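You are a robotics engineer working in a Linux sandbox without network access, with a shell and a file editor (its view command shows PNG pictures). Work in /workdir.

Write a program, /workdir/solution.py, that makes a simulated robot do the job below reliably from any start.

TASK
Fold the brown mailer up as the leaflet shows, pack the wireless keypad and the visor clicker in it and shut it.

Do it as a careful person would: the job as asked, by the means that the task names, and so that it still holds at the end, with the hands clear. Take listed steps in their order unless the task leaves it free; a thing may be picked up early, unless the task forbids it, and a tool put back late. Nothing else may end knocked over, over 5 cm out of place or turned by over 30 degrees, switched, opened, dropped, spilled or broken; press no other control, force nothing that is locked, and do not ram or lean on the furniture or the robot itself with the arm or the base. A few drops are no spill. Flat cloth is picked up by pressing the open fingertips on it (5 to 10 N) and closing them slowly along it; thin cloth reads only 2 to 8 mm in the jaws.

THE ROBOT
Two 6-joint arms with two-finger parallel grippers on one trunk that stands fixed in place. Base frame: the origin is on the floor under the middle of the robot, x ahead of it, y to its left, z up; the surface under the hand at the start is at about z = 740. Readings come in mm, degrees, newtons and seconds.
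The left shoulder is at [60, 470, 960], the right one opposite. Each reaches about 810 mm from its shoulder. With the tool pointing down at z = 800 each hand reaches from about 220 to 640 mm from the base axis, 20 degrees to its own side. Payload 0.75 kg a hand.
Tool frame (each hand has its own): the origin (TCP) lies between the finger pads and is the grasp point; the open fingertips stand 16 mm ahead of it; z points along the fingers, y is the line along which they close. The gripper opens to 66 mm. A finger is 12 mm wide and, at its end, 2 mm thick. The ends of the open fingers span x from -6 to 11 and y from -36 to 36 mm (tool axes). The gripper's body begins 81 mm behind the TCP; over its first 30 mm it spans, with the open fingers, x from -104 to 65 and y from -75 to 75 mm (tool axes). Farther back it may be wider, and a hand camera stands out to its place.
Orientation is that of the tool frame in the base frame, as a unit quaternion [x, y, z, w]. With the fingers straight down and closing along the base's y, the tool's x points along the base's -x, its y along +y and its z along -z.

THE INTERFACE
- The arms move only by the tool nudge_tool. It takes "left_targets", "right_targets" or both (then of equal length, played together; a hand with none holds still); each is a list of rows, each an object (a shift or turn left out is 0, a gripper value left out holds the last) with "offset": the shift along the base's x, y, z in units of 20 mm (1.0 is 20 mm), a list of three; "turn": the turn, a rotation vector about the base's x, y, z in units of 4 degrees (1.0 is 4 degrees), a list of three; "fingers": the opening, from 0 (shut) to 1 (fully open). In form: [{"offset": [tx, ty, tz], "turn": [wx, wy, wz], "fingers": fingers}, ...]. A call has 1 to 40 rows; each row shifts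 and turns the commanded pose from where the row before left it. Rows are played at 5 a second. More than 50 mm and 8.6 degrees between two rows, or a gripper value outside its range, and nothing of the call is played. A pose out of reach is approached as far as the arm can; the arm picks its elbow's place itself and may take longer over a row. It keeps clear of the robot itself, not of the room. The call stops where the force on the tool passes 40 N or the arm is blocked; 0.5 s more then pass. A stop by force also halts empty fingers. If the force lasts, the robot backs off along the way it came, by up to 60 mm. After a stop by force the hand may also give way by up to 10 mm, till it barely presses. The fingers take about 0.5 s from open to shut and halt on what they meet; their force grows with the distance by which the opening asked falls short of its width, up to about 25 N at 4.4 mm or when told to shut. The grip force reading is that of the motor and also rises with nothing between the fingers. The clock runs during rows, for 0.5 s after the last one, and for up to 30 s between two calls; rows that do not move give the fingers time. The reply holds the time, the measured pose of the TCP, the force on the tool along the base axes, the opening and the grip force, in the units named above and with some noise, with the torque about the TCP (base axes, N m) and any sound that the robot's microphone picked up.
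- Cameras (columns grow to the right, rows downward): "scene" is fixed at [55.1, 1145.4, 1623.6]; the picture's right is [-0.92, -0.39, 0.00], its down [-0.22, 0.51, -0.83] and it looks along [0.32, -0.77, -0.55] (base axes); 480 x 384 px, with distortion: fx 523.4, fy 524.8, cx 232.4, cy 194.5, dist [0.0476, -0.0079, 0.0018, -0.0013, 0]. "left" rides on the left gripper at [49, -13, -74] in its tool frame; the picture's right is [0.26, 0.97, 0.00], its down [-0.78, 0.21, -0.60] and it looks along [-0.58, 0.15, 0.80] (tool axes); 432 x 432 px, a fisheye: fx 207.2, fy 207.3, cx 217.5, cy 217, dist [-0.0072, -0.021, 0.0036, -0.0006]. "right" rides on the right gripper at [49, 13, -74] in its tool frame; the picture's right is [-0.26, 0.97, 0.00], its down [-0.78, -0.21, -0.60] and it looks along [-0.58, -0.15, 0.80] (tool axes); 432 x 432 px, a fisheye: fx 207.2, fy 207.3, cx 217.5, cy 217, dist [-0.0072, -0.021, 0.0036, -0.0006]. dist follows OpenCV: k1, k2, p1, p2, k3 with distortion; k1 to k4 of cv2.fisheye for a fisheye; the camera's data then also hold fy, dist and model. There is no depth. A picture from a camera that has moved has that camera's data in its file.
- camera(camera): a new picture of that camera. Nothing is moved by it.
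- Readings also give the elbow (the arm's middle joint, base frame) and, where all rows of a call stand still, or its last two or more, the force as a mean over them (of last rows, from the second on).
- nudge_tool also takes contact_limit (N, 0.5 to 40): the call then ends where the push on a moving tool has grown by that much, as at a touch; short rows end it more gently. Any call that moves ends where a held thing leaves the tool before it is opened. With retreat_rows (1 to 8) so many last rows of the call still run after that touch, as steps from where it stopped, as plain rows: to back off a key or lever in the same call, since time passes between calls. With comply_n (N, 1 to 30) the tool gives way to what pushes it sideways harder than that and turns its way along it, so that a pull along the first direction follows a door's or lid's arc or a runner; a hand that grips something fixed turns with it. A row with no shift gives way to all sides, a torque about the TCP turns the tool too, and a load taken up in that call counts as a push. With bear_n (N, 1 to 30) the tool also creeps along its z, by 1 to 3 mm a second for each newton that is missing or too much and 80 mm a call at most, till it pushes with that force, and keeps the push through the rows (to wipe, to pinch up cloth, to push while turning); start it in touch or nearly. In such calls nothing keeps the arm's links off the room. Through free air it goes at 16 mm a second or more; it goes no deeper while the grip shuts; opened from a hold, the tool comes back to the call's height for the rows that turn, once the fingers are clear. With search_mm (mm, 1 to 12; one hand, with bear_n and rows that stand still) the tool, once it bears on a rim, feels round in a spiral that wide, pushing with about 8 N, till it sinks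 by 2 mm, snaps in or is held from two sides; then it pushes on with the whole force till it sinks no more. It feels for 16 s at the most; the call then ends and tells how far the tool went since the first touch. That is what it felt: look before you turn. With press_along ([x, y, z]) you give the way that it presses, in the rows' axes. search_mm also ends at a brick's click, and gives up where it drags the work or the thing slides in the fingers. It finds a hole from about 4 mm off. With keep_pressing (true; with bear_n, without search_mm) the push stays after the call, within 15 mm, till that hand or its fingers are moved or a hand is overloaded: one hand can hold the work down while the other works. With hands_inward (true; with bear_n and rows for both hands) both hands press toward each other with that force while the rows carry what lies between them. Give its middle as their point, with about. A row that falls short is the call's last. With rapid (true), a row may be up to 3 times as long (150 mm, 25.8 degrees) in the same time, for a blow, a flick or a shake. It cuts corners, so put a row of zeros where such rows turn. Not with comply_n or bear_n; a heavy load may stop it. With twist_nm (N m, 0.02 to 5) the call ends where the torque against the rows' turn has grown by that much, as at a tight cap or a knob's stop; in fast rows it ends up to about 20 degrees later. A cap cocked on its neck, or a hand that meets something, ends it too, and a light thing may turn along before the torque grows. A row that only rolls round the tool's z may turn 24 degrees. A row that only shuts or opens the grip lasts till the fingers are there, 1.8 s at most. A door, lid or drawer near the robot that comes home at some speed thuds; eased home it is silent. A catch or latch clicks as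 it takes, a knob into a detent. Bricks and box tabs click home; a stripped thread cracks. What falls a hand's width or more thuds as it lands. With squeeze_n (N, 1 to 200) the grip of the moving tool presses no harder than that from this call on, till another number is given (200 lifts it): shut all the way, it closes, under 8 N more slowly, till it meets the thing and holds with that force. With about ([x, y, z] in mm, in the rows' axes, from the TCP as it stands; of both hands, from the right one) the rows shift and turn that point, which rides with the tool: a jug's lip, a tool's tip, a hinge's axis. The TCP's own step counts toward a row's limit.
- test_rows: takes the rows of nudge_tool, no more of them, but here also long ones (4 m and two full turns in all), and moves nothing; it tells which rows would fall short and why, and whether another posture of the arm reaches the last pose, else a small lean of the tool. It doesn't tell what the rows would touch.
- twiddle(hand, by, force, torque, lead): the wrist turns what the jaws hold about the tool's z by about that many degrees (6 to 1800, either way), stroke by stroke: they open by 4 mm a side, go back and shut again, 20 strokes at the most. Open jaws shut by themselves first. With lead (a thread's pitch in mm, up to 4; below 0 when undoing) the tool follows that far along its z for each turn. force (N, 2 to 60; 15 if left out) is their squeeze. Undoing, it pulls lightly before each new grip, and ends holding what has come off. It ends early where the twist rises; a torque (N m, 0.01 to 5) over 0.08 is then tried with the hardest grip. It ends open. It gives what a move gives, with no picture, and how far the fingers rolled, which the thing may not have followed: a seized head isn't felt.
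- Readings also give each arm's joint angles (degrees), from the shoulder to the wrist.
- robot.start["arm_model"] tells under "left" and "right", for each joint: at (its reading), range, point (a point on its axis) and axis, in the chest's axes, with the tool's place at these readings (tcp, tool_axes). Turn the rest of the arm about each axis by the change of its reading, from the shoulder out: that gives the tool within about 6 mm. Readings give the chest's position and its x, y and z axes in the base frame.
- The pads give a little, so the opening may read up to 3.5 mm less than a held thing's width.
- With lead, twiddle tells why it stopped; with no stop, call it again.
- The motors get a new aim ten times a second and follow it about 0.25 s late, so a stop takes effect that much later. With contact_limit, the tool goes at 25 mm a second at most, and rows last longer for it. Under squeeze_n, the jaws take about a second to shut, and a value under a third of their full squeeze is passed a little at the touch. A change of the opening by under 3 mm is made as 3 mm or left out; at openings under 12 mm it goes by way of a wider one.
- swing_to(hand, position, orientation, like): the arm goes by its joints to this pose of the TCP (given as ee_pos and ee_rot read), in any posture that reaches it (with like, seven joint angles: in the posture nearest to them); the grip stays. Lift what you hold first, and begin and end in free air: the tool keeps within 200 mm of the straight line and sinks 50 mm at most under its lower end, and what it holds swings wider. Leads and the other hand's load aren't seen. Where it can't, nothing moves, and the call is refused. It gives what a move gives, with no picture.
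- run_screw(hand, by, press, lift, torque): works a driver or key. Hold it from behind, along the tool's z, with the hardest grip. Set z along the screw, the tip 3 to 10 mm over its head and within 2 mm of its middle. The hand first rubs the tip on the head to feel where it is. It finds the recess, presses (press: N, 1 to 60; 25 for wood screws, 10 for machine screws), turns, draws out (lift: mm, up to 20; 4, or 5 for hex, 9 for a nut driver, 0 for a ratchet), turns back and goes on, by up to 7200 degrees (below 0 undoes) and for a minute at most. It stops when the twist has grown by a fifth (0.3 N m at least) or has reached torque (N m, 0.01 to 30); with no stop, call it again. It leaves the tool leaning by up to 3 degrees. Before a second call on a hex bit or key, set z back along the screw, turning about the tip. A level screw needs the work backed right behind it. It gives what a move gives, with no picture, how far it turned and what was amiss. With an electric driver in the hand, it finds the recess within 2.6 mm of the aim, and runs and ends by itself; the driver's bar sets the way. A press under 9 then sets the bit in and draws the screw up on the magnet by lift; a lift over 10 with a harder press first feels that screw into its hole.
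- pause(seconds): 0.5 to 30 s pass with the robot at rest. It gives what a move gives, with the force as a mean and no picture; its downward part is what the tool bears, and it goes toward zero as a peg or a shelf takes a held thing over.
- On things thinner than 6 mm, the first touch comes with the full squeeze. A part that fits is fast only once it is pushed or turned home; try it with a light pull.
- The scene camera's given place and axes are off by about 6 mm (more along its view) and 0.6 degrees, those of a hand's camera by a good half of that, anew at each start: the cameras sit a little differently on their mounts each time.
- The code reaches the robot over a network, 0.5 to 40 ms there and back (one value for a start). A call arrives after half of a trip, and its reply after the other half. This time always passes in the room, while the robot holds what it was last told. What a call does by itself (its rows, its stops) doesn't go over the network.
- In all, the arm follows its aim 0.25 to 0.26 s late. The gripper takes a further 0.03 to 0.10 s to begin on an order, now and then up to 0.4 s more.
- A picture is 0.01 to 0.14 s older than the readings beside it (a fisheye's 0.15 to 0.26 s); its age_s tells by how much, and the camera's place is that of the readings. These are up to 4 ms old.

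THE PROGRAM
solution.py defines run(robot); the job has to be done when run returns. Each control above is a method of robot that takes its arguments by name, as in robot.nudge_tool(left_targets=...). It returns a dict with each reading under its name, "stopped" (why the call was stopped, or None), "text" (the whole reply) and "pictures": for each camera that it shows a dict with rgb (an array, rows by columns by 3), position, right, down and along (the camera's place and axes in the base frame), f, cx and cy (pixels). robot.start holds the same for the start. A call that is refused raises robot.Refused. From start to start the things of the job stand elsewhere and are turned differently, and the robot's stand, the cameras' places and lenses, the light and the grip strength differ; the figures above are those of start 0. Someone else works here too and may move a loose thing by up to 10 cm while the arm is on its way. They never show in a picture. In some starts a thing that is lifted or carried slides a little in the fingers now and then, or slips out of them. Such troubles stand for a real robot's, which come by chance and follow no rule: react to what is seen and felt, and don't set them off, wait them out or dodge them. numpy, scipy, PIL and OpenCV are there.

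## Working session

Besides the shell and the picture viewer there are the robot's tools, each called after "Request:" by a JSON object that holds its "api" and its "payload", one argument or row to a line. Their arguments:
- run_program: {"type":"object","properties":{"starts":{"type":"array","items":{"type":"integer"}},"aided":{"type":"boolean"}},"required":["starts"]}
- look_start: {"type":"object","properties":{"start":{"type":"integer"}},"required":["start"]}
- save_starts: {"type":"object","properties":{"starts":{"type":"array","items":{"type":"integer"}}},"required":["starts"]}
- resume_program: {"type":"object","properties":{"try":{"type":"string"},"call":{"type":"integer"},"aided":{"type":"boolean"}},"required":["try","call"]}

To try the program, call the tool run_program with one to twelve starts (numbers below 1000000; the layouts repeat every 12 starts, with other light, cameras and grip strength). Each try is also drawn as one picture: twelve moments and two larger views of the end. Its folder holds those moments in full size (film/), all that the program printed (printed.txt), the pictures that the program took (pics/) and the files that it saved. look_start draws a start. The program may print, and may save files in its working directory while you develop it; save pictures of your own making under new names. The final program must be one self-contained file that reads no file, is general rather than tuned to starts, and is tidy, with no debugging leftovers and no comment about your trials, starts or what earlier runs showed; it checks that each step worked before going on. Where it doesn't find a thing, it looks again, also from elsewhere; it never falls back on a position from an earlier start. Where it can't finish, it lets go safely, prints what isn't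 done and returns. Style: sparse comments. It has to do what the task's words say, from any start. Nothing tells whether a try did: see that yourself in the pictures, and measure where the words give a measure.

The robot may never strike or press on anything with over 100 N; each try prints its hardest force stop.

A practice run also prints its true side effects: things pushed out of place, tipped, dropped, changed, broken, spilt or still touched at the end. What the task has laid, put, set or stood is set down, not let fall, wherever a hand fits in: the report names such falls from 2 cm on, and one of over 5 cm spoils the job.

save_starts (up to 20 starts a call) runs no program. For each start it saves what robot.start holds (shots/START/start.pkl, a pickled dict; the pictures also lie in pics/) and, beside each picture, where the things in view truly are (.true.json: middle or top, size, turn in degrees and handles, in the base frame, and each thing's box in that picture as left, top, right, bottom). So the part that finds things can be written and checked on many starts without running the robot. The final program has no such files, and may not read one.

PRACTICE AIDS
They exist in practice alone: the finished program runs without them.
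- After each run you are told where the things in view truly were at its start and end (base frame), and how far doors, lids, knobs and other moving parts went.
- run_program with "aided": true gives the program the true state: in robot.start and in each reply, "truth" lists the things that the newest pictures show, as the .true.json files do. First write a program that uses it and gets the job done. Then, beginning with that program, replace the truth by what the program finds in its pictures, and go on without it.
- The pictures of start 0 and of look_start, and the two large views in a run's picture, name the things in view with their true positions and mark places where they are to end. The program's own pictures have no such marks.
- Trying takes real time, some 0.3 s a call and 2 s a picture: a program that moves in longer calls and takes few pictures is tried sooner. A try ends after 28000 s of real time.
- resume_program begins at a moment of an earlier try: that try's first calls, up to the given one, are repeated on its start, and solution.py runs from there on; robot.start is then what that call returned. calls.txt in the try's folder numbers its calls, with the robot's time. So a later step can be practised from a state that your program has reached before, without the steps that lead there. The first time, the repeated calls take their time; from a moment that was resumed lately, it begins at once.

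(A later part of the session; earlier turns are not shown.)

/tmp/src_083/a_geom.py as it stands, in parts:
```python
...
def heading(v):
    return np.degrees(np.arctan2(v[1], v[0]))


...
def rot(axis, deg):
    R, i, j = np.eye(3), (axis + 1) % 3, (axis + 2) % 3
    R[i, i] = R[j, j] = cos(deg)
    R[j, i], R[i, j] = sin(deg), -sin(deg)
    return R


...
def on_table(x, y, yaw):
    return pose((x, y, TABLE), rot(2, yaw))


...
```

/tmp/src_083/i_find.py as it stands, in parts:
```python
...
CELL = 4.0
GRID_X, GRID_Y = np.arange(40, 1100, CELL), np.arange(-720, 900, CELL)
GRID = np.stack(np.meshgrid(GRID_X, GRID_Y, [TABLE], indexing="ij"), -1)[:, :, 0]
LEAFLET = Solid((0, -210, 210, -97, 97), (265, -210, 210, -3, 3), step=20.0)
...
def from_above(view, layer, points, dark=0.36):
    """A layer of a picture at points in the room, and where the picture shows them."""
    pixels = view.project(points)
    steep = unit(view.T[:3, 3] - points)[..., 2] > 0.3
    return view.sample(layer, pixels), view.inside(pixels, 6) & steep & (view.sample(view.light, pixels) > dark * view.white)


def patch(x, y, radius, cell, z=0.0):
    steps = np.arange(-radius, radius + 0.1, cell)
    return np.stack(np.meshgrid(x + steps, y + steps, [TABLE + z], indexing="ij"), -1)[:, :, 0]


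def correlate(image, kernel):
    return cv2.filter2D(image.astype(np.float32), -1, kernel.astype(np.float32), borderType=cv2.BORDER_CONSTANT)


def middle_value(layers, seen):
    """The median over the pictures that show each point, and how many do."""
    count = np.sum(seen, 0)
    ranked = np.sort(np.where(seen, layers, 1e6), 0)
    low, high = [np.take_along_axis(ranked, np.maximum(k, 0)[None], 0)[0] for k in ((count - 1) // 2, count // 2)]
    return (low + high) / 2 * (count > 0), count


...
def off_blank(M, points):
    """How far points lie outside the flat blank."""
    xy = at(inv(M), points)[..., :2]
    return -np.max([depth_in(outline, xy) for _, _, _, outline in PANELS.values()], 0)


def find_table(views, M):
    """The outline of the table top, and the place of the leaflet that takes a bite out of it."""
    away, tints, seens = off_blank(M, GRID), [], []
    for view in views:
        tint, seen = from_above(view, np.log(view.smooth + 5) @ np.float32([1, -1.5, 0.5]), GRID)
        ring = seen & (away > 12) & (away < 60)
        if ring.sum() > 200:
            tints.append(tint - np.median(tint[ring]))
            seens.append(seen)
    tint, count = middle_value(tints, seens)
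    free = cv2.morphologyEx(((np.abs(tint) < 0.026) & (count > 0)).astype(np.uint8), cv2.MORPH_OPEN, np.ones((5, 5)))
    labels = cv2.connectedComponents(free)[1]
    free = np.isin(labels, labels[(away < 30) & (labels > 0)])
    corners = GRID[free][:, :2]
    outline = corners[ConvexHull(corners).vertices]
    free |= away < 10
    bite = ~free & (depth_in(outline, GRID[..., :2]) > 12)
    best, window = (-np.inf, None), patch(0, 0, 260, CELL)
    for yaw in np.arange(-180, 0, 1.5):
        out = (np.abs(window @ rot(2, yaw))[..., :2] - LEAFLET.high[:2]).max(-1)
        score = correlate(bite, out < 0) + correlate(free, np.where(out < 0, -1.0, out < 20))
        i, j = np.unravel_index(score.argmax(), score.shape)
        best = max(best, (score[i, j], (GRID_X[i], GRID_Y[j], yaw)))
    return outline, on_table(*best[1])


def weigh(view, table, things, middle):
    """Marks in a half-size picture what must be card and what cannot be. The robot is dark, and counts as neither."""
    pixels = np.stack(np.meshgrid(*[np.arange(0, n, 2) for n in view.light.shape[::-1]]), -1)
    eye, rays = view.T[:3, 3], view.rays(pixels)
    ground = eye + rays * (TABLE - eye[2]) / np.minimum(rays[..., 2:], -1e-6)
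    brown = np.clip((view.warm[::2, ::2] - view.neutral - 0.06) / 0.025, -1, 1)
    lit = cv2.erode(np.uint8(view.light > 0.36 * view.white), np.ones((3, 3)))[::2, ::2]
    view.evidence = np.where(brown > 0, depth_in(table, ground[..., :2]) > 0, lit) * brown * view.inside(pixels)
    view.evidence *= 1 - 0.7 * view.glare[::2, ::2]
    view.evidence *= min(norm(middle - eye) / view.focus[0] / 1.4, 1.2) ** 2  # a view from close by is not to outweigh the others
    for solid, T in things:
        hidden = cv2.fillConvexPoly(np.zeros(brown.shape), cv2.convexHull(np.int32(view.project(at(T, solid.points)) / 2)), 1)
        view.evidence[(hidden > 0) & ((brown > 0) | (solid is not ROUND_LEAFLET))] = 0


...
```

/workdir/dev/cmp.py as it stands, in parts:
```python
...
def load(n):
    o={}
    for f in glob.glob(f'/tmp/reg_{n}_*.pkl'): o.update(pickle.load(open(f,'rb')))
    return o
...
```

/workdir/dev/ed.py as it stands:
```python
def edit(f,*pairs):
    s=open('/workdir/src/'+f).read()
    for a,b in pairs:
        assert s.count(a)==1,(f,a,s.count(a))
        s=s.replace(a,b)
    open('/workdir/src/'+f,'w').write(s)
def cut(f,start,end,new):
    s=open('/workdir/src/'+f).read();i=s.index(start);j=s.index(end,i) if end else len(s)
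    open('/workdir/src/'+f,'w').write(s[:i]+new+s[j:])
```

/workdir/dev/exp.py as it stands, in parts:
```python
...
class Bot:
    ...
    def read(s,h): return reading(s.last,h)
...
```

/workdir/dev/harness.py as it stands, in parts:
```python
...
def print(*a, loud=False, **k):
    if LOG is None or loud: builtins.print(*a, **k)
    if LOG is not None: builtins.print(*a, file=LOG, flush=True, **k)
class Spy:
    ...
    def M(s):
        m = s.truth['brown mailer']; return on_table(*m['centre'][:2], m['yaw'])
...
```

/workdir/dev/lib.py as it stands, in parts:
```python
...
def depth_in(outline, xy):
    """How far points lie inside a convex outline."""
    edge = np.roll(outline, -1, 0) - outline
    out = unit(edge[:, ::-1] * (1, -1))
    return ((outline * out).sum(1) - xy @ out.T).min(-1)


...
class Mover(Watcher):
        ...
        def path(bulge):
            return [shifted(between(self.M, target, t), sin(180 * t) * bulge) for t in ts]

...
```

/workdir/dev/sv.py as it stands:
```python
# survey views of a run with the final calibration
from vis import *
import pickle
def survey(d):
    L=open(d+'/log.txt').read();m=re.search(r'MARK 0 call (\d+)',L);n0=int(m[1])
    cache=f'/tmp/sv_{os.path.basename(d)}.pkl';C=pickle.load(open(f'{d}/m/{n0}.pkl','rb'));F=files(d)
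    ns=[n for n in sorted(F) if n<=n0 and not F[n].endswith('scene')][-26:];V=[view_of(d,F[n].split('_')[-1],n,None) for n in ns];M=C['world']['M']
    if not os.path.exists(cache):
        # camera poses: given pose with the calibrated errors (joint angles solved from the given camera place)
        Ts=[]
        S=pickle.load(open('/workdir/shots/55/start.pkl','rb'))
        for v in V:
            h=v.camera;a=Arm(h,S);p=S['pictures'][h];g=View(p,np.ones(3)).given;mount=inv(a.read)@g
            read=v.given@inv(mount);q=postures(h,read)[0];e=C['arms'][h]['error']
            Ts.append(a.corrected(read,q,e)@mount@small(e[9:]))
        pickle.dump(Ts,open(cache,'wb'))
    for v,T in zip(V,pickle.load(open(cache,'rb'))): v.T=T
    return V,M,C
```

```bash
cd /workdir; cat src/k_move.py src/m_pack.py src/z_run.py
```

```text
# ------------------------------------------- moving the blank and the items

SPOT = np.array([388.0, -22.0, -91.0])  # where both arms reach all of the blank's flaps
OUTLINE = RIM_POINT[::3]
SLIDE_POINTS = (125, 0), (70, -10), (112, 85), (100, 178), (40, 175)
BARE_SPOT = {"clicker": -11.0, "keypad": 42.0}  # where, along its top, an item has no keys

# A point of the crease, the flap's way and length, the angle that it is lifted to, the hand's stance and push,
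# and by how much the flap is let curl.
BACK_HOOK = (99, HALF_Y, 0), (0, 1, 0), 58, 40, (0, -90), 14, 0
FRONT_HOOK = (-22, -HALF_Y, 0), (0, -1, 0), 61, 58, (0, -90), 14, 0
SIDE_HOOK = (HALF_X, 0, 0), (1, 0, 0), 126.5, 38, (0, 90), 8, 10


def low_hand_points():
    """Where the hands come close to the table while they fold."""
    poses = [fork_pose(0, 66, x, 44) for x in (150, 110, 72)]
    poses += [hook_pose(crease, way, stance, 0, length + 12) for crease, way, length, _, stance, *_ in (BACK_HOOK, FRONT_HOOK, SIDE_HOOK)]
    P = np.vstack([surface(hand_parts(T, 66)) for T in poses])
    P = P[P[:, 2] < 27] * (1, 1, 0)
    return np.vstack([P, P[np.abs(P[:, 1]) < 50] * (-1, 1, 1)])


def nearer_hand(place):
    return min(HANDS, key=lambda hand: norm(place[:3, 3] - shoulder(hand)))


def grip_pose(name, flip, pitch, cant=0.0, along=0.0, depth=11.0):
    """The tool across an item's width, in the item's frame."""
    R = rot(1, cant) @ rot(2, 90 + flip) @ DOWN @ rot(1, pitch)
    return tip_at(rot(2, flip) @ (0, along, ITEMS[name][0][2] - depth), R)


class Mover(Watcher):
    """Making room to work."""

    held = None  # the item that was last picked up, and the shape of the grip

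    def on_top(self, points):
        return depth_in(self.table, points[..., :2])

    def work_spot(self):
        """The place near the ideal one that is best for the leaflet and the table's edges."""
        leaflet = self.obstacles["leaflet"][1]
        elbowroom = np.array([(x, 135, 110) for x in range(-330, 331, 30)])
        crease, way, length, top, stance, *_ = BACK_HOOK
        farthest = hook_pose(crease, way, stance, top, length + 7)
        ear = surface(hand_parts(ear_pose({"back": 73, "right back ear": 0}, "right back ear", (-16, -10, -45)), 0)) * (-1, 1, 1)

        def cost(shift):
            M = on_table(*(SPOT + shift))
            card, arms, hand = [LEAFLET.gap(leaflet, at(M, P)) for P in (OUTLINE, elbowroom, ear)]
            walls = self.on_top(at(M, [(-84, 0, 0), (84, 0, 0), (0, -40, 0)])).min()
            fork = self.on_top(at(M, [(150, 100, 0), (190, 180, 0)])).min()
            q = self.hands["right"].solve(M @ farthest)
            elbow = 0 if q is None else q[2]
            short = [(20 - card) / 4, (10 - arms) / 18, (16 - hand) / 5, (45 - walls) / 15, (30 - fork) / 15, (36 - elbow) / 5]
            return (np.maximum(short, 0) ** 2).sum() + (np.divide(shift, (13, 28, 2.5)) ** 2).sum()

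        return on_table(*(SPOT + min(product(range(-18, 15, 4), range(-24, 43, 6), (-4, -2, 0, 2)), key=cost)))

    def slide_path(self, target):
        """Places of the blank on its way to a target, clear of the leaflet and well on the table."""
        leaflet, ts = self.obstacles["leaflet"][1], np.linspace(0, 1, 17)

        def path(bulge):
            return [shifted(between(self.M, target, t), sin(180 * t) * bulge) for t in ts]

        def cost(bulge):
            places = path(bulge)[1:-1]
            gap = min(LEAFLET.gap(leaflet, at(M, OUTLINE)) for M in places)
            support = min(self.on_top(at(M, (0, 30, 0))) for M in places)
            return norm(bulge) + 8 * max(15 - gap, 0) + 3 * max(60 - support, 0)

        return path(min((rot(2, a) @ (r, 0, 0) for r in (0, 20, 40, 70) for a in range(0, 360, 45)), key=cost))

    def slide(self, path):
        """Drags the flat blank with a fingertip of each hand."""
        H, places, offers = self.hands, path[::4], {}
        self.employ("right")
        for h in HANDS:
            room, offers[h] = self.room(h, []), []
            cards = [P[P[:, 2] > TABLE + 9] for P in (card_points(unfold(M, self.angles)) for M in places)]
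            for xy, tilt, swivel, roll in stances(SLIDE_POINTS, (20, 33, 45), (0, 35), (0, 30, -30)):
                point = np.array([SIDE[h] * xy[0], xy[1], CARD])
                R = outward(h, at(places[2], point), tilt, swivel, roll)
                poses = [tip_against(at(M, point), -UP, R) for M in places]
                flat = abs(cast(self.frames(), at(self.M, point + 300 * UP), -UP[None])[0][0] - 300) < 4
                if flat and min(self.on_top(at(M, point)) for M in places) > 15 and all(H[h].solve(T, 5) is not None for T in poses):
                    parts = [arm_parts(H[h], H[h].solve(T), 0) for T in poses]
                    if min(*map(room, parts), *map(gap_to, parts, cards)) > 8 and abs(R[2, 1]) < 0.5:
                        offers[h].append((point, R, parts))
        for pair in stances(*[range(len(offers[h])) for h in HANDS]):
            (a, _, left), (b, _, right) = grips = [offers[h][i] for h, i in zip(HANDS, pair)]
            if norm(a - b) > 160 and all(gap_between(A, B) > 20 for A, B in zip(left, right)):
                break
        else:
            raise Trouble("the hands cannot slide the mailer")
        print('slide', a, b, pair)  # DEV
        for h, (point, R, _) in zip(HANDS, grips):
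            self.bear(h, self.planned(tip_against(at(self.M, point), -UP, R)), 15)
        start = {h: H[h].target for h in HANDS}
        steps = path[1:] if self.astray(path[-1], 50, 15) else path[4::4]
        tips = {h: np.array([at(M @ inv(self.M) @ start[h], TIP) for M in [self.M] + steps]) for h in HANDS}
        H.run({h: H.joint_path(h, [tip_at(tip, start[h][:3, :3]) for tip in tips[h][1:]]) for h in HANDS}, 2,
              {h: 6 * unit(np.diff(tips[h], axis=0)) - 15 * UP for h in HANDS})
        for _ in range(2):
            misses = {h: (tips[h][-1] - at(H[h].T, TIP)) * (1, 1, 0) for h in HANDS}
            pushes = {h: H[h].push * (1, 1, 0) + 0.7 * (H[h].stiffness() @ misses[h]) * (1, 1, 0) for h in HANDS}
            H.run({h: [H[h].goal] for h in HANDS}, 2, {h: [f * min(1, 12 / norm(f)) - 15 * UP] for h, f in pushes.items()})
        print('  slid', [at(H[h].T, TIP) - tips[h][-1] for h in HANDS])  # DEV
        self.M = path[-1]
        for h in HANDS:
            self.let_go(h)
        self.park(*HANDS)

    def make_room(self):
        """Brings the blank to where it can be folded, setting aside what lies in the way."""
        target = self.work_spot()
        print('spot', target[:2, 3], round(heading(target[:, 0]), 1))  # DEV
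        for tries in range(8):
            self.see_blank()
            there = not self.astray(target, *np.multiply((7, 2), max(1, tries / 2.5)))
            path = [self.M] if there else self.slide_path(target)
            if not self.clear(path):
                if there:
                    self.spot = target
                    return self.see()
                self.slide(path)
        raise Trouble("the mailer cannot be brought within reach")

    def clear(self, path):
        """Sets aside the items that the blank or the hands would meet. Returns whether there were any."""
        busy = np.vstack([card_points(unfold(M, {}))[::2] for M in path] + [at(path[-1], low_hand_points())])
        busy[:, 2], views, moved = TABLE + 5, [self.hands.look(h) for h in HANDS], False
        for name in ITEMS:
            place = find_item(name, views, self.whereabouts(name)[:2, 3])
            if place is not None:
                self.note(name, place)
            if BLOCKS[name].gap(self.whereabouts(name), busy) < 9:
                self.set_aside(name, busy)
                moved = True
        return moved

    @contextmanager
    def ignoring(self, name):
        thing = self.obstacles.pop(name)
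        try:
            yield
        finally:
            self.obstacles[name] = thing

    def grips(self, name, place, hand, shapes):
        """The ways in which a hand can take an item that lies at a place."""
        arm, room, card = self.hands[hand], self.room(hand), card_points(self.frames())
        for shape in shapes:
            T = place @ grip_pose(name, *shape)
            q, above = arm.solve(T, 5), arm.solve(shifted(T, 65 * UP), 4)
            if q is not None and above is not None and q[2] > 20:
                parts = arm_parts(arm, q, 66)
                if min(room(parts), gap_to(parts[2:], card), gap_to(parts[:2], card)) > 3:
                    yield shape

    def pick(self, name, hand, shapes):
        """Lifts an item off the table. Returns the shape of the grip."""
        H, width = self.hands, ITEMS[name][0][0]
        for tries in range(8):
            place = self.whereabouts(name)
            with self.ignoring(name):
                shape = next(self.grips(name, place, hand, shapes), None)
            if shape is None:
                self.draw_near(name, hand, 8 + tries)
                continue
            H.grip(hand, 66.0)
            self.travel(hand, H[hand].solve(shifted(place @ grip_pose(name, *shape), 65 * UP)))
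            H.settle(hand, 3.0, 2)
            self.note(name, find_item(name, [H.look(hand)], place[:2, 3]))
            if name not in self.obstacles or differ(place, self.whereabouts(name)):
                continue
            T = self.whereabouts(name) @ grip_pose(name, *shape)
            H.move(hand, shifted(T, 22 * UP))
            H.settle(hand, 1.5, 3)
            H.move(hand, T, 6)
            H.settle(hand, 1.5, 2)
            H.grip(hand, 0.0)
            H.move(hand, shifted(T, 12 * UP), 6)
            if abs(H[hand].width + 1.5 - width) < 4.5:
                H[hand].load = [(self.obstacles.pop(name)[0], inv(grip_pose(name, shape[0], shape[1], 0, *shape[3:])))]
                self.held = name, shape
                return shape
            H.move(hand, T, 6)
            H.grip(hand, 66.0)
            H.move(hand, shifted(T, 50 * UP))
        raise Trouble(f"the {name} cannot be picked up")

    def carry(self, hand, name, T):
        """Takes a held item to a pose of the tool. Returns whether it is still held."""
        H = self.hands
        H.move(hand, shifted(H[hand].target, 25 * UP), 8)
        self.travel(hand, H.joint_path(hand, [T])[0])
        if H.grip(hand, 0.0) < ITEMS[name][0][0] - 8:
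            H[hand].load = []
        return bool(H[hand].load)

    def set_aside(self, name, busy):
        hand = nearer_hand(self.whereabouts(name))
        self.pick(name, hand, stances((0, 180), (0, 12, -12, 24, -24), (0, 8, -8)))
        self.put_down(hand, busy)
        self.park(hand)

    def put_down(self, hand, busy=np.zeros((0, 3))):
        """Sets the item in a hand on a free part of the table."""
        H, (name, shape) = self.hands, self.held
        block, others, start = BLOCKS[name], surface(list(self.obstacles.values())), H[hand].target[:2, 3]
        busy, spots = np.vstack([busy, card_points(self.frames())]), []
        busy[:, 2] = TABLE + 5
        for x, y, yaw in product(range(230, 680, 12), range(-500, 600, 12), range(0, 180, 30)):
            place = on_table(x, y, yaw)
            far = norm(place[:2, 3] - shoulder(hand)[:2])
            if far < 600 and self.on_top(place[:3, 3]) > 30:
                gap = min(block.gap(place, busy[norm(busy - place[:3, 3], axis=1) < 95]), block.gap(place, others) - 10)
                if gap > 11:
                    overhang = max(-self.on_top(at(place, block.points)).min(), -20)
                    spots.append((norm(place[:2, 3] - start) - 9 * gap + 5 * overhang + 4 * max(far - 550, 0), (x, y, yaw)))
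        shapes = [(flip, shape[1], 0, *shape[3:]) for flip in (0, 180)]
        spot, shape = next(((spot, shape) for _, spot in sorted(spots) for shape in self.bare_grips(name, on_table(*spot), hand, shapes)),
                           (None, shape))
        T = H[hand].target if spot is None else on_table(*spot) @ grip_pose(name, *shape)
        print('aside', name, spot, shape)  # DEV
        if spot is None or self.carry(hand, name, shifted(T, 30 * UP)):
            H.move(hand, shifted(T, 5 * UP), 6)
            H.touch(hand)
            self.release(hand, 66.0)
            H.move(hand, shifted(T, 50 * UP))
            self.note(name, spot)

    def bare_grips(self, name, place, hand, shapes):
        load, self.hands[hand].load = self.hands[hand].load, []
        found = list(self.grips(name, place, hand, shapes))
        self.hands[hand].load = load
        return found

    def release(self, hand, opening):
        self.hands.press(hand, 0)
        self.hands.grip(hand, opening)
        self.hands[hand].load = []

    def step_into_reach(self, name, place, hand):
        """The shortest free shift that takes an item to where a hand can grip it."""
        block, shapes = BLOCKS[name], stances((0, 180), (0, 12, -12))
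        things = np.vstack([surface(list(self.obstacles.values())), card_points(self.frames())])
        least = min(block.gap(place, things), 12) - 1
        for r, way in product(range(40, 260, 20), range(0, 360, 15)):
            step = rot(2, way) @ (r, 0, 0)
            if (self.on_top(place[:3, 3] + step) > 45 and all(block.gap(shifted(place, t * step), things) > least for t in (0.3, 0.6, 1))
                    and all(any(self.grips(name, shifted(place, t * step) @ pose(R=rot(2, a)), hand, shapes))
                            for t, a in ((0.8, 0), (1, 15), (1, -15)))):
                return step
        raise Trouble(f"the {name} is out of reach")

    def draw_near(self, name, hand, newtons):
        """Drags an item by its top to where a hand can take it."""
        H, place = self.hands, self.whereabouts(name)
        point = at(place, (0, BARE_SPOT[name], BLOCKS[name].high[2]))

        def plan(tilt, *stance):
            nearer = np.linspace(0, 0.1 * step @ unit(shoulder(hand) - point), 3)  # the tool rights itself as it comes in
            return [(self.planned(tip_against(point + t * step, -UP, outward(hand, point, tilt - less, *stance))), {})
                    for t, less in zip((0, 0.5, 1), nearer)]

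        with self.ignoring(name):
            step = self.step_into_reach(name, place, hand)
            stance = self.choose(hand, stances((30, 42, 48, 54, 10, 60, -18), (0, 12, -12, 25, -25), (0, 25, -25)), plan, enough=12)
        poses = [T for T, _ in plan(*stance)]
        print('draw', name, step, stance)  # DEV
        above = H[hand].solve(shifted(self.placed(poses[0]) @ pose((0, 0, -50)), 25 * UP))
        if above is not None:
            self.look_from(hand, above)
            self.note(name, find_item(name, [H.look(hand)], place[:2, 3]))
        if not differ(place, self.whereabouts(name), 10):
            with self.ignoring(name):
                self.bear(hand, poses[0], newtons)
            lift = (self.planned(H[hand].target) - poses[0])[2, 3] * UP
            self.go(hand, [shifted(T, lift) for T in poses[1:]], 8, 2 * [-newtons * UP])
            self.snap('drawn', (hand, 'scene'))  # DEV
            self.let_go(hand)
            self.obstacles[name] = BLOCKS[name], shifted(place, step)


# ----------------------------------------------------------------- packing
# The upright lid leaves room for the hand only if it leans to the front and sets an item down toward the back.
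# The items end side by side, clear of where the wings and the tuck come down.

# An item's middle, its slant, the height of its lower edge, and how far to the right of its middle it is held.
PACKING = {"clicker": (-30, 10, 18.5, 6, 0), "keypad": (6, 30, 26, 3, 17)}


def packing_pose(name, hand):
    (x, y, slant, lift, _), half = PACKING[name], ITEMS[name][0][0] / 2
    return pose((x, y - half, CARD + lift), rot(0, slant)) @ pose((0, half, 0), rot(2, 90 * SIDE[hand]))


def nudge_pose(x, y, z):
    """The shut fingers inside the box, turned so that the hand clears both the lid and the front wall."""
    return tip_at(np.array([x, y, z]), lean(np.interp(y, (-20, 50), (6, 35)), 90, 180))


class Packer(Builder):
    """Putting the items into the box."""

    def bring_near(self):
        """Slides the box to where both hands reach round its lid."""
        corners = np.c_[PANELS["floor"][3], np.zeros(4)]
        hand = surface(hand_parts(shifted(wing_pose({"back": 90, "right wing": 0}, (-20, -10, 0)), (30, 12, 0)), 0)) * (-1, 1, 1)

        def cost(xy):
            M = on_table(*xy, -90)
            short = 8 - self.on_top(at(M, corners)).min(), 20 - LEAFLET.gap(self.obstacles["leaflet"][1], at(M, hand))
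            return norm((xy[0] - 340, 0.7 * (xy[1] + 5))) + 3 * np.maximum(short, 0).sum()

        self.spot, self.bending = on_table(*min(product(range(325, 400, 5), range(-40, 30, 5)), key=cost), -90), ()
        for _ in range(3):
            if self.astray(self.spot, 10, 3):
                self.move_to(self.spot)

    def put_in(self, name):
        """Carries an item into the box and lets go of it there. Returns the hand."""
        H, hand = self.hands, nearer_hand(self.whereabouts(name))
        along, out = -SIDE[hand] * PACKING[name][4], rot(0, PACKING[name][2]) @ UP
        self.park(OTHER[hand])
        shape = self.pick(name, hand, stances((0, 180), (0, 12, -12), (0, 8, -8), (along,), (8.0,)))
        T = packing_pose(name, hand) @ grip_pose(name, 0, shape[1], 0, along, 8.0)
        if not self.carry(hand, name, self.M @ shifted(T, 85 * out)):
            raise Trouble(f"the {name} has slipped out of the fingers")
        H.settle(hand, 2.0, 3)
        self.see(parked=False)
        H.move(hand, self.M @ shifted(T, 22 * out), 8)
        H.settle(hand, 1.0, 3)
        H.move(hand, self.M @ T, 4)
        H.grip(hand, ITEMS[name][0][0] + 4.0)
        H[hand].load = []
        H.move(hand, self.M @ shifted(T, 25 * out), 5)
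        H.move(hand, self.M @ shifted(T, 85 * out))
        return hand

    def see_inside(self, name, hand):
        """Looks for an item in the box, from more than one place if need be. Returns whether it is there."""
        H = self.hands
        self.contents.pop(name, None)
        H.grip(hand, 66.0)
        for aside in (None, (0, 0, 15), (25, -10, 25), (-25, -10, 25)):
            if aside:
                self.travel(hand, H.joint_path(hand, [self.M @ shifted(nudge_pose(PACKING[name][0], 0, 95), aside)])[0])
            self.see(parked=False)
            place = find_item(name, [H.look(hand)], self.M[:2, 3], 90, CARD)
            place = None if place is None else inv(self.M) @ shifted(on_table(*place), CARD * UP)
            if place is not None and abs(place[0, 3]) < HALF_X and abs(place[1, 3]) < HALF_Y:
                self.contents[name] = place
                return True
        return False

    def shove(self, hand, x, first, last, back):
        """Sweeps the shut fingers along the floor, toward the front or the back."""
        self.park(OTHER[hand])
        self.employ(hand)
        x *= SIDE[hand]
        self.reach(hand, nudge_pose(x, first, 28), back)
        self.go(hand, [nudge_pose(x, y, 11) for y in np.linspace(first, last, 6)], 4)
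        self.go(hand, [nudge_pose(x, last + 7 * np.sign(first - last), 20), nudge_pose(x, -4, 95)])

    def pack(self, name):
        hand = "left" if name == "clicker" else "right"
        self.begin(hand)
        if name in self.obstacles or not self.see_inside(name, hand):
            if not self.see_inside(name, self.put_in(name)):
                raise Trouble(f"the {name} is not in the box")
        for _ in range(2):
            x, y = self.contents[name][:2, 3]
            print('  packed', name, x, y)  # DEV
            if name == "clicker" and y > -18:
                self.shove(hand, x, min(y + 37, 48), 2.5, rot(0, 32) @ (0, 0, 60))
            elif name == "keypad" and 5 < y < 25:
                self.shove(hand, max(x, 23), y - 37, 2, 60 * UP)
            else:
                break
            if not self.see_inside(name, hand):
                raise Trouble(f"the {name} is not to be seen in the box")


# ----------------------------------------------------------- the whole job

FAILED_FITS = ValueError, IndexError, QhullError  # raised where the pictures hold too little to fit a model to


class Job(Shutter):
    """The steps in their order, each tried again if it fails."""

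    def steps(self):
        return [("find the things", self.survey),
                ("bring the mailer within reach", self.make_room),
                ("raise the back wall", self.back_wall),
                ("raise the front wall", self.front_wall),
                ("turn the left ears in", self.ears, "left"),
                ("turn the right ears in", self.ears, "right"),
                ("roll the right side wall in", self.side_wall, "right"),
                ("roll the left side wall in", self.side_wall, "left"),
                ("bring the box near", self.bring_near),
                ("pack the clicker", self.pack, "clicker"),
                ("pack the keypad", self.pack, "keypad"),
                ("fold the left wing", self.wing, "left"),
                ("fold the tuck", self.tuck),
                ("fold the right wing", self.wing, "right"),
                ("shut the lid", self.shut)]

    def back_off(self, hand):
        """Lets go of the card and draws a hand back the roomiest way."""
        H, arm = self.hands, self.hands[hand]
        H.press(hand, 0)
        pinching = not arm.load and arm.opening < arm.width - 1
        H.grip(hand, min(arm.width + 25, 66) if pinching else arm.opening, squeeze_n=200)
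        room, card, T, length = self.room(hand), card_points(self.frames()), arm.target, 70 if pinching else 50

        def gap(way):
            path = [arm.solve(shifted(T, share * length * way)) for share in (0.25, 0.5, 0.75, 1)]
            if any(q is None for q in path):
                return -np.inf
            return sum(min(room(parts), gap_to(parts, card)) for parts in (arm_parts(arm, q) for q in path))

        mixes = ((0, 1, 0), (1, 1, 0), (1, 0, 0), (1, 1, 1), (0.3, 0, 1))[:2 if pinching else None]
        way = max((unit(a * UP - b * T[:3, 2] + c * SIDE[hand] * self.M[:3, 0]) for a, b, c in mixes), key=gap)
        if gap(way) > -np.inf:
            H.move(hand, shifted(T, length * way), 8)

    def recover(self):
        """Frees the hands, whatever they were doing, and looks at the mailer anew."""
        H = self.hands
        if self.table is None:
            return
        for hand in sorted(HANDS, key=lambda h: h != self.worker):
            if H[hand].target[2, 3] < TABLE + 200 or gap_to(arm_parts(H[hand], H[hand].goal), card_points(self.frames())) < 15:
                self.back_off(hand)
        creases = [self.named(name) for name in self.bending]
        if self.spot is not None:
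            try:
                self.see(*creases, unsure=True, parked=False)
            except Trouble as trouble:
                print("Looking again:", trouble)
        for hand in HANDS:
            if H[hand].load:
                self.put_down(hand)
        self.park(*HANDS)
        if self.spot is not None:
            self.see(*creases, closely=True, unsure=True)

    def attempt(self, what, step, *args):
        """Returns whether a step could be done."""
        for tries in range(6):
            try:
                if tries:
                    self.recover()
                step(*args)
                return True
            except (Trouble, self.hands.robot.Refused, *FAILED_FITS) as trouble:
                print(f"Trying to {what}: {trouble}")
                self.failed(trouble)  # DEV
        return False

    def work(self):
        steps = self.steps()
        while steps and self.attempt(*steps[0]):
            del steps[0]
        if steps:
            self.attempt("let go", self.recover)
            print("Not done:", "; ".join(what for what, *_ in steps))
        else:
            print("The keypad and the clicker are packed and the mailer is shut.")


def run(robot):
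    Job(Hands(robot)).work()
```

```bash
cd /workdir; ls runs | tail -50; timeout 500 python3 dev/t42.py 088_start223 088_start233 088_start143 088_start132 088_start285 088_start210 088_start226 088_start247
```

```text
078_start103
079_start108
079_start109
079_start110
079_start111
079_start112
079_start113
079_start114
079_start115
079_start116
079_start117
079_start118
079_start119
080_start120
080_start121
080_start122
080_start123
080_start124
080_start125
080_start126
080_start127
080_start128
080_start129
080_start130
080_start131
081_start123
082_start132
082_start133
082_start134
082_start135
082_start136
082_start137
082_start138
082_start139
082_start140
082_start141
082_start142
082_start143
088_start132
088_start143
088_start210
088_start218
088_start223
088_start225
088_start226
088_start233
088_start247
088_start266
088_start285
088_start299
```

View /workdir/v/a.png

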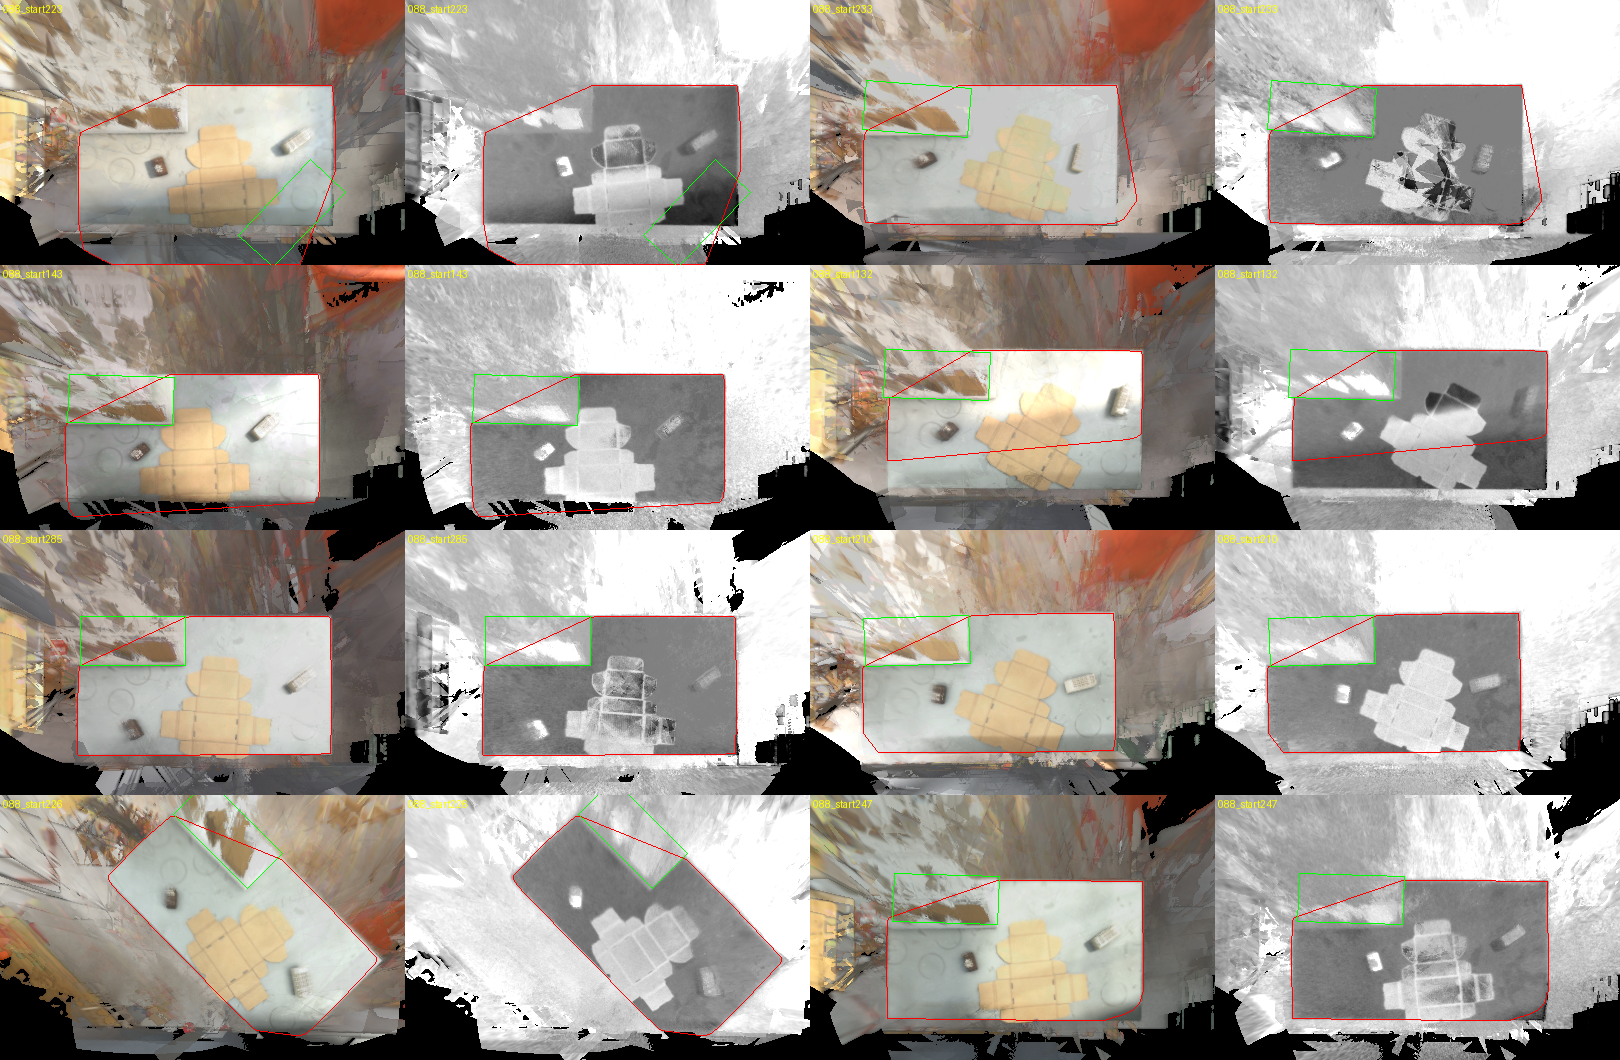

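```bash
cd /workdir; sed -n 1,30p src/a_geom.py; cat dev/ed.py; grep -n "def depth_in" -A8 src/*.py; grep -n "self.table\|on_top" src/*.py | wc -l; python3 - <<'E'
import json,glob
f=glob.glob('/workdir/shots/223/pics/*scene*.true.json')+glob.glob('/workdir/shots/223/*scene*.true.json');print(f)
print(open(f[0]).read()[:1500])
E
```

```text
"""Folds a roll-end mailer with two arms, packs a keypad and a clicker in it and shuts it.

A model of the blank is fitted to the pictures before and after each fold. One hand holds while the other bends.
Lengths are in millimetres, angles in degrees and forces in newtons.
"""
import re
from collections import Counter
from contextlib import contextmanager
from itertools import product

import cv2
import numpy as np
from numpy.linalg import inv, norm
from scipy.ndimage import gaussian_filter, map_coordinates
from scipy.optimize import least_squares, minimize
from scipy.spatial import ConvexHull, QhullError
from scipy.spatial.transform import Rotation

TABLE = 740.0
HANDS = ("left", "right")
SIDE = {"left": -1, "right": 1}
OTHER = {"left": "right", "right": "left"}
UP = np.array([0.0, 0.0, 1.0])


class Trouble(Exception):
    """A step that could not be done."""


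# ---------------------------------------------------------------- geometry

def edit(f,*pairs):
    s=open('/workdir/src/'+f).read()
    for a,b in pairs:
        assert s.count(a)==1,(f,a,s.count(a))
        s=s.replace(a,b)
    open('/workdir/src/'+f,'w').write(s)
def cut(f,start,end,new):
    s=open('/workdir/src/'+f).read();i=s.index(start);j=s.index(end,i) if end else len(s)
    open('/workdir/src/'+f,'w').write(s[:i]+new+s[j:])
src/b_model.py:69:def depth_in(outline, xy):
src/b_model.py-70-    """How far points lie inside a convex outline."""
src/b_model.py-71-    edge = np.roll(outline, -1, 0) - outline
src/b_model.py-72-    out = unit(edge[:, ::-1] * (1, -1))
src/b_model.py-73-    return ((outline * out).sum(1) - xy @ out.T).min(-1)
src/b_model.py-74-
src/b_model.py-75-
src/b_model.py-76-def cast(frames, eye, rays, grow=0.0):
src/b_model.py-77-    """For each ray, the distance to the first panel that it meets, and that panel's number."""
14
['/workdir/shots/223/pics/000_scene.true.json']
{"time_s": 0.0, "things": [{"name": "brown mailer", "centre": [315.0, 5.0, 741.0], "size": [176.0, 113.0, 3.0], "yaw": -84.0, "tilt": 0, "foot_top_z": [740.0, 743.0], "box": [187, 218, 268, 279]}, {"name": "wireless keypad", "centre": [530.0, -281.0, 749.0], "size": [46.0, 114.0, 18.0], "yaw": -144.0, "tilt": 0, "foot_top_z": [740.0, 758.0]}, {"name": "brown mailer inside", "top": [319.0, 5.0, 743.0], "size": [132.0, 86.0], "yaw": -84.0}, {"name": "visor clicker", "centre": [429.0, 254.0, 748.0], "size": [40.0, 72.0, 17.0], "yaw": 108.0, "tilt": 0, "foot_top_z": [740.0, 757.0], "box": [143, 163, 160, 188]}, {"name": "brown mailer left back ear", "centre": [389.0, 122.0, 741.0], "handles": [[383.0, 141.0, 741.0]], "moves": "turns", "axis": [1.0, 0.1, 0.0], "pivot": [394.0, 98.0,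 741.0], "now": 0.0, "shut_open": [90.0, 0.0], "box": [181, 195, 206, 217]}, {"name": "brown mailer left lid wing", "centre": [477.0, 121.0, 741.0], "handles": [[486.0, 143.0, 741.0]], "moves": "turns", "axis": [1.0, 0.1, 0.0], "pivot": [477.0, 98.0, 741.0], "now": 0.0, "shut_open": [90.0, 0.0], "box": [197, 160, 219, 195]}, {"name": "brown mailer left outer wall", "centre": [303.0, 123.0, 741.0], "moves": "turns", "axis": [1.0, 0.1, 0.0], "pivot": [306.0, 92.0, 741.0], "now": -0.0, "shut_open": [90.0, 0.0], "box": [162, 212, 199, 262]}, {"name": "brown mailer left wall top", "centre": [300.0, 157.0, 741.0], "moves": "turns", "axis": [1.0, 0.1, 0.0], "pivot": [300.0, 153.0, 741.0], "now": 0.0, "shut_ope
```

```bash
cd /workdir; cp -r src /tmp/src_088; python3 - <<'E'
exec(open('dev/ed.py').read())
cut('i_find.py','def find_table(views, M):','def weigh(','''def tint_edges(views, M):
    """For each point of the grid, the way in which the table's tint ends there, if it does."""
    away, tints, seens = off_blank(M, GRID), [], []
    for view in views:
        tint, seen = from_above(view, np.log(view.smooth + 5) @ np.float32([1, -1.5, 0.5]), GRID)
        ring = seen & (away > 12) & (away < 60)
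        if ring.sum() > 200:
            tints.append(tint - np.median(tint[ring]))
            seens.append(seen)
    tint, count = middle_value(tints, seens)
    slope = np.stack([gaussian_filter(tint, 1.2, order) for order in ((1, 0), (0, 1))], -1)
    known = (minimum_filter(count, 7) > 0) & (minimum_filter(gaussian_filter(tint, 1), 7) < 0.015) & (away > 15)
    return slope * (known / (norm(slope, axis=2) + 0.004))[..., None]


def find_table(views, M):
    """The corners of the table top, and the place of the leaflet on it."""
    edges, xy = tint_edges(views, M), GRID[..., :2]

    def side(yaw):
        way = rot(2, yaw)[:2, 0]
        beyond = np.int32(np.maximum((xy - M[:2, 3]) @ way, 0) / CELL + 0.5)
        strength = gaussian_filter(np.bincount(beyond.ravel(), (edges @ way).ravel() ** 3)[1:], 1)
        return strength.max(), (CELL * (strength.argmax() + 1) + M[:2, 3] @ way) * way

    sides = max(([side(yaw + 90 * k) for k in range(4)] for yaw in range(90)), key=lambda four: sum(s for s, _ in four))
    outline = np.array([sides[k][1] + sides[k - 1][1] for k in range(4)])
    edges *= (depth_in(outline, xy) > 16)[..., None]
    best, window = (-np.inf, None), patch(0, 0, 240, CELL)
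    for yaw in np.arange(-180, 0, 1.5):
        out = (np.abs(window @ rot(2, yaw))[..., :2] - LEAFLET.high[:2]).max(-1)
        inward = np.gradient(np.tanh(-out / CELL))
        score = correlate(edges[..., 0], inward[0]) + correlate(edges[..., 1], inward[1])
        score -= correlate(depth_in(outline, xy) < -12, 0.1 * (out < 0))
        i, j = np.unravel_index(score.argmax(), score.shape)
        best = max(best, (score[i, j], (GRID_X[i], GRID_Y[j], yaw)))
    return outline, on_table(*best[1])


''')
edit('a_geom.py',('import gaussian_filter, map_coordinates','import gaussian_filter, map_coordinates, minimum_filter'))
E
python3 dev/mk.py dev/x.py
cat > dev/t43.py <<'E'
from sv import *
import time,json
ims=[]
for d in sorted(sum([glob.glob('/workdir/runs/'+a) for a in sys.argv[1:]],[])):
    try: V,M,C=survey(d)
    except Exception as e: print(d,e);continue
    s=int(d.split('start')[1]);t=time.process_time()
    tb,lf=find_table(V,M);t=time.process_time()-t
    tr=[x for f in glob.glob(f'/workdir/shots/{s%12}/pics/*.true.json') for x in json.load(open(f))['things'] if 'leaf' in x['name']]
    (cx,cy),(w,h),a=cv2.minAreaRect(np.float32(tb))
    print(s%12,os.path.basename(d),np.round(lf[:2,3]),round(heading(lf[:,0]),1),'true',tr and (tr[0].get('centre'),tr[0].get('yaw')),'table',round(cx),round(cy),sorted((round(w),round(h))),round((a+22)%45-22),round(t,1),depth_in(tb,M[:2,3])>0,flush=True)
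E
timeout 550 python3 dev/t43.py '088_*'
```

```text
0 088_start132 [660. 360.] -90.0 true [] table 483 78 [556, 1020] 0 4.5 True
11 088_start143 [560. 412.] -88.5 true ([554.0, 415.0, 873.0], -90.0) table 403 122 [512, 1016] 0 4.3 True
6 088_start210 [656. 472.] -88.5 true [] table 483 182 [552, 1016] 1 4.8 True
2 088_start218 [924.  12.] -135.0 true [] table 595 -71 [556, 1012] 1 4.7 True
7 088_start223 [664. 356.] -88.5 true [] table 479 75 [556, 1020] 0 4.7 True
9 088_start225 [652. 364.] -90.0 true [] table 476 77 [560, 1020] 0 5.0 True
10 088_start226 [932.  -4.] -135.0 true [] table 600 -75 [556, 1008] -1 5.1 True
5 088_start233 [652. 468.] -88.5 true [] table 479 174 [564, 1024] 0 4.9 True
7 088_start247 [664. 356.] -88.5 true [] table 478 77 [556, 1024] 0 5.0 True
2 088_start266 [924.  12.] -135.0 true [] table 593 -70 [560, 1008] 0 5.0 True
9 088_start285 [656. 364.] -90.0 true [] table 473 77 [556, 1020] 0 4.8 True
11 088_start299 [560. 416.] -88.5 true ([554.0, 415.0, 873.0], -90.0) table 402 125 [512, 1012] 0 4.8 True
```

```bash
cd /workdir; (timeout 560 python3 dev/t43.py '082_*' '080_*' > /tmp/t43.txt 2>&1 &); cat runs/088_start143/log.txt | head -60; cat src/e_calib.py; grep -n "def viewpoints" -A25 src/*.py | head -5; grep -n "def look_from" -A14 src/*.py; grep -n "def travel" -A40 src/g_world.py
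```

```text
/workdir/runs/088_start143
calibrated [241.1 118.4 -87.9] 0.44 26
calibrated [240.  118.6 -88. ] 0.31 26
Trying to find the things: the flat mailer is not to be seen
   ^ at 154 ['survey']
[157] failed: box=240,119,-88 | r tip [724.7 156.7 326.1] aim [727.2 158.2 328.4] F [ 1.6  4.5 -0.9] w 66.1
calibrated [242.5 118.1 -88. ] 0.41 26
item clicker [350.8 332.1  40.4] 0.95
item keypad [508.2 304.9 -99.8] 0.37
MARK 0 call 231 t 474 cpu 51
spot [374. -34.] -89.0
blank [242.9 118.8] -88.0 scene 139 0.55
item clicker [351.2 332.4  41.1] 0.96
item keypad [324.1  15.3  93.3] 0.27
item keypad [212.4  37.4   2.6] 0.36
item keypad [ 328.1  -90.3 -204.5] 0.39
item keypad [ 354.2  328.2 -139. ] 0.28
item keypad [ 490.   154.3 -181.2] 0.43
item keypad [210.4 -97.4   1.7] 0.34
item keypad [  9.5 127.8 127.1] 0.36
item keypad [ 395.5 -114.1  -47.4] 0.35
item keypad [481.5 299.    0.3] 0.44
item keypad [144.7 -74.8 -93.4] 0.27
item keypad [328.5 370.9 128.2] 0.31
item keypad [ 612.   150.2 -176.9] 0.36
item keypad [ 208.6 -219.   178.3] 0.34
  [273] ODD left hand out of reach, approached as far as the arm can: row 18 (row 18: the arm would meet the robot's body; short by 11.0 mm and 3.0 degrees)
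Trying to bring the mailer within reach: a hand is blocked
   ^ at 273 ['make_room', 'clear', 'whereabouts', 'look_at', 'look_from', 'travel', 'run', 'send', 'play', 'lose_track']
[276] failed:  | r tip [427.  161.1 246.8] aim [427.  161.1 246.8] F [ 1.5 -2.7 -0.9] w 66.1
spot [374. -34.] -89.0
blank [242.8 118.4] -88.0 scene 138 0.56
item clicker [350.9 332.   41. ] 0.97
item keypad [200.6 -22.9 -38. ] 0.38
item keypad [ 487.9  154.5 -180.2] 0.41
item keypad [-28.9 -23.2 138.8] 0.35
item keypad [ 336.3  -93.4 -190.3] 0.36
item keypad [308.6 374.3 232.5] 0.21
item keypad [ 395.3 -114.1  -47. ] 0.35
item keypad [481.4 299.1   0.1] 0.44
item keypad [206.9 -97.2   2. ] 0.34
item keypad [ -0.2 121.6 127.2] 0.36
item keypad [144.1 -76.5 -93.4] 0.28
item keypad [328.3 371.2 128. ] 0.31
item keypad [ 614.7  151.1 -175.4] 0.37
item keypad [ 209.1 -223.1  178.2] 0.34
  [322] ODD left hand out of reach, approached as far as the arm can: row 18 (row 18: the arm would meet the robot's body; short by 7.0 mm and 2.0 degrees)
Trying to bring the mailer within reach: a hand is blocked
   ^ at 322 ['make_room', 'clear', 'whereabouts', 'look_at', 'look_from', 'travel', 'run', 'send', 'play', 'lose_track']
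[325] failed:  | r tip [425.6 163.1 246.6] aim [425.6 163.1 246.6] F [ 2.3 -5.7 -1.5] w 66.1
spot [374. -34.] -89.0
blank [242.8 118.7] -88.0 scene 137 0.56
item clicker [350.9 332.2  41.1] 0.97
item keypad [312.   14.8 -88. ] 0.24
item keypad [ -3.6  -8.8 121.2] 0.35
item keypad [ 171.2   97.1 -119.1] 0.33
item keypad [ 354.5  328.1 -138.9] 0.29
item keypad [ 486.7  154.7 -179.3] 0.42
item keypad [208.2 -97.9   1.8] 0.34
item keypad [ 21.8 138.  -54. ] 0.35


# ------------------------------------------------------------- calibration

def calibrate(hands, views, place):
    """Fits both arms' errors, and the flat blank's place, to views of it. Returns the place and the residual."""
    data = []
    for view in views:
        index, lift, found, way = [a[::3] for a in view.matches]
        data.append((view, RIM_POINT[index] + lift[:, None] * UP, found, way))

    def misses(x):
        errors = dict(zip(HANDS, x[:30].reshape(2, 15)))
        out = [x[:30] / np.tile(Arm.SPREAD, 2), (x[30:] - place) / 50]
        for view, P, found, way in data:
            T = hands.camera_pose(view, errors[view.camera])
            e = ((view.project(at(on_table(*x[30:]), P), T) - found) * way).sum(1)
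            out.append(0.7 * e / (1 + (e / 2) ** 2) ** 0.25)
        return np.concatenate(out)

    x = least_squares(misses, np.concatenate([hands[h].error for h in HANDS] + [place]), max_nfev=12).x
    for h, error in zip(HANDS, x[:30].reshape(2, 15)):
        hands[h].error = error
    return x[30:], np.sqrt(np.mean(misses(x)[len(x):] ** 2))


def viewpoints(arm, M, count, allowed):
    """Postures with well spread wrist angles whose camera sees the blank."""
    rng, found = np.random.default_rng(1), []
    for _ in range(2500):
        R = turn(rng.uniform(0, 45) * rot(2, rng.uniform(0, 360))[0]) @ rot(2, rng.uniform(0, 360)) @ DOWN
        sight = R @ (-0.75, -0.15 * SIDE[arm.hand], 0.64)
        if sight[2] > -0.7:
            continue
        eye = at(M, (rng.uniform(-40, 40), rng.uniform(10, 70), 0)) + sight / sight[2] * rng.uniform(180, 250)
        T = pose(eye - R @ (49, 0, -74), R)
        q = arm.solve(T, 7)
        if q is not None and abs(q[3]) < 75 and T[2, 3] > 850 and 260 < T[0, 3] < 440 and at(T, (0, 0, -200))[0] > 190:
            found.append(q)
    found = np.array([q for q in found[:400] if allowed(q)] + [PARK])
    chosen = [found[np.abs(found - np.median(found, 0)).sum(1).argmin()]]
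    for _ in range(count - 1):
        gaps = norm((found[:, None] - np.array(chosen)) * (2, 2, 1.5, 1, 1.3, 0.5), axis=2).min(1)
        chosen.append(found[gaps.argmax()])
    return sorted(chosen, key=lambda q: q[5])
src/e_calib.py:27:def viewpoints(arm, M, count, allowed):
src/e_calib.py-28-    """Postures with well spread wrist angles whose camera sees the blank."""
src/e_calib.py-29-    rng, found = np.random.default_rng(1), []
src/e_calib.py-30-    for _ in range(2500):
src/e_calib.py-31-        R = turn(rng.uniform(0, 45) * rot(2, rng.uniform(0, 360))[0]) @ rot(2, rng.uniform(0, 360)) @ DOWN
src/h_touch.py:141:    def look_from(self, hand, q):
src/h_touch.py-142-        arm = self.hands[hand]
src/h_touch.py-143-        if np.abs(arm.goal - q).max() > 4 or arm.lost:
src/h_touch.py-144-            self.travel(hand, q, still=1)
src/h_touch.py-145-        if arm.opening < 66 and not arm.load:
src/h_touch.py-146-            self.hands.grip(hand, 66.0)
src/h_touch.py-147-
src/h_touch.py-148-    def fingertip(self, hand, way):
src/h_touch.py-149-        T = self.planned(self.hands[hand].T)
src/h_touch.py-150-        return at(T, finger_tip(T[:3, :3], self.hands[hand].opening, way))
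src/h_touch.py-151-
src/h_touch.py-152-    def hook(self, crease, way, length, top, stance, preload, curl, lowest):
src/h_touch.py-153-        """Lifts a flap off the table by the friction of a pad on its edge, and lets it go again."""
src/h_touch.py-154-        H, hand, way = self.hands, self.worker, np.asarray(way, float)
src/h_touch.py-155-        self.reach(hand, hook_pose(crease, way, stance, 0, length + 4, 7), 35 * UP, 66.0)
112:    def travel(self, hand, q, margin=14.0, still=0):
113-        H, arm = self.hands, self.hands[hand]
114-        arm.lag += 0.25 * (LAG - arm.lag)
115-        out, into = [arm.goal], [q]
116-        route = self.route(hand, arm.goal, q, margin) or self.route(hand, arm.goal, q, 7.0)
117-        if not route:
118-            out, into = self.way_out(hand, arm.goal), self.way_out(hand, q)[::-1]
119-            route = self.route(hand, out[-1], into[0], 10.0) or self.route(hand, out[-1], into[0], 1.0)
120-        if not route:
121-            raise Trouble(f"the {hand} hand finds no free way")
122-        legs = [H.arc(hand, b, a) + [b] for a, b in zip(out[-1:] + route, route)]  # a row at rest keeps a corner from being cut
123-        H.run({hand: out[1:] + sum(legs, []) + into[1:]}, still)
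124-        if arm.lost:
125-            H.swing(hand, q)
```

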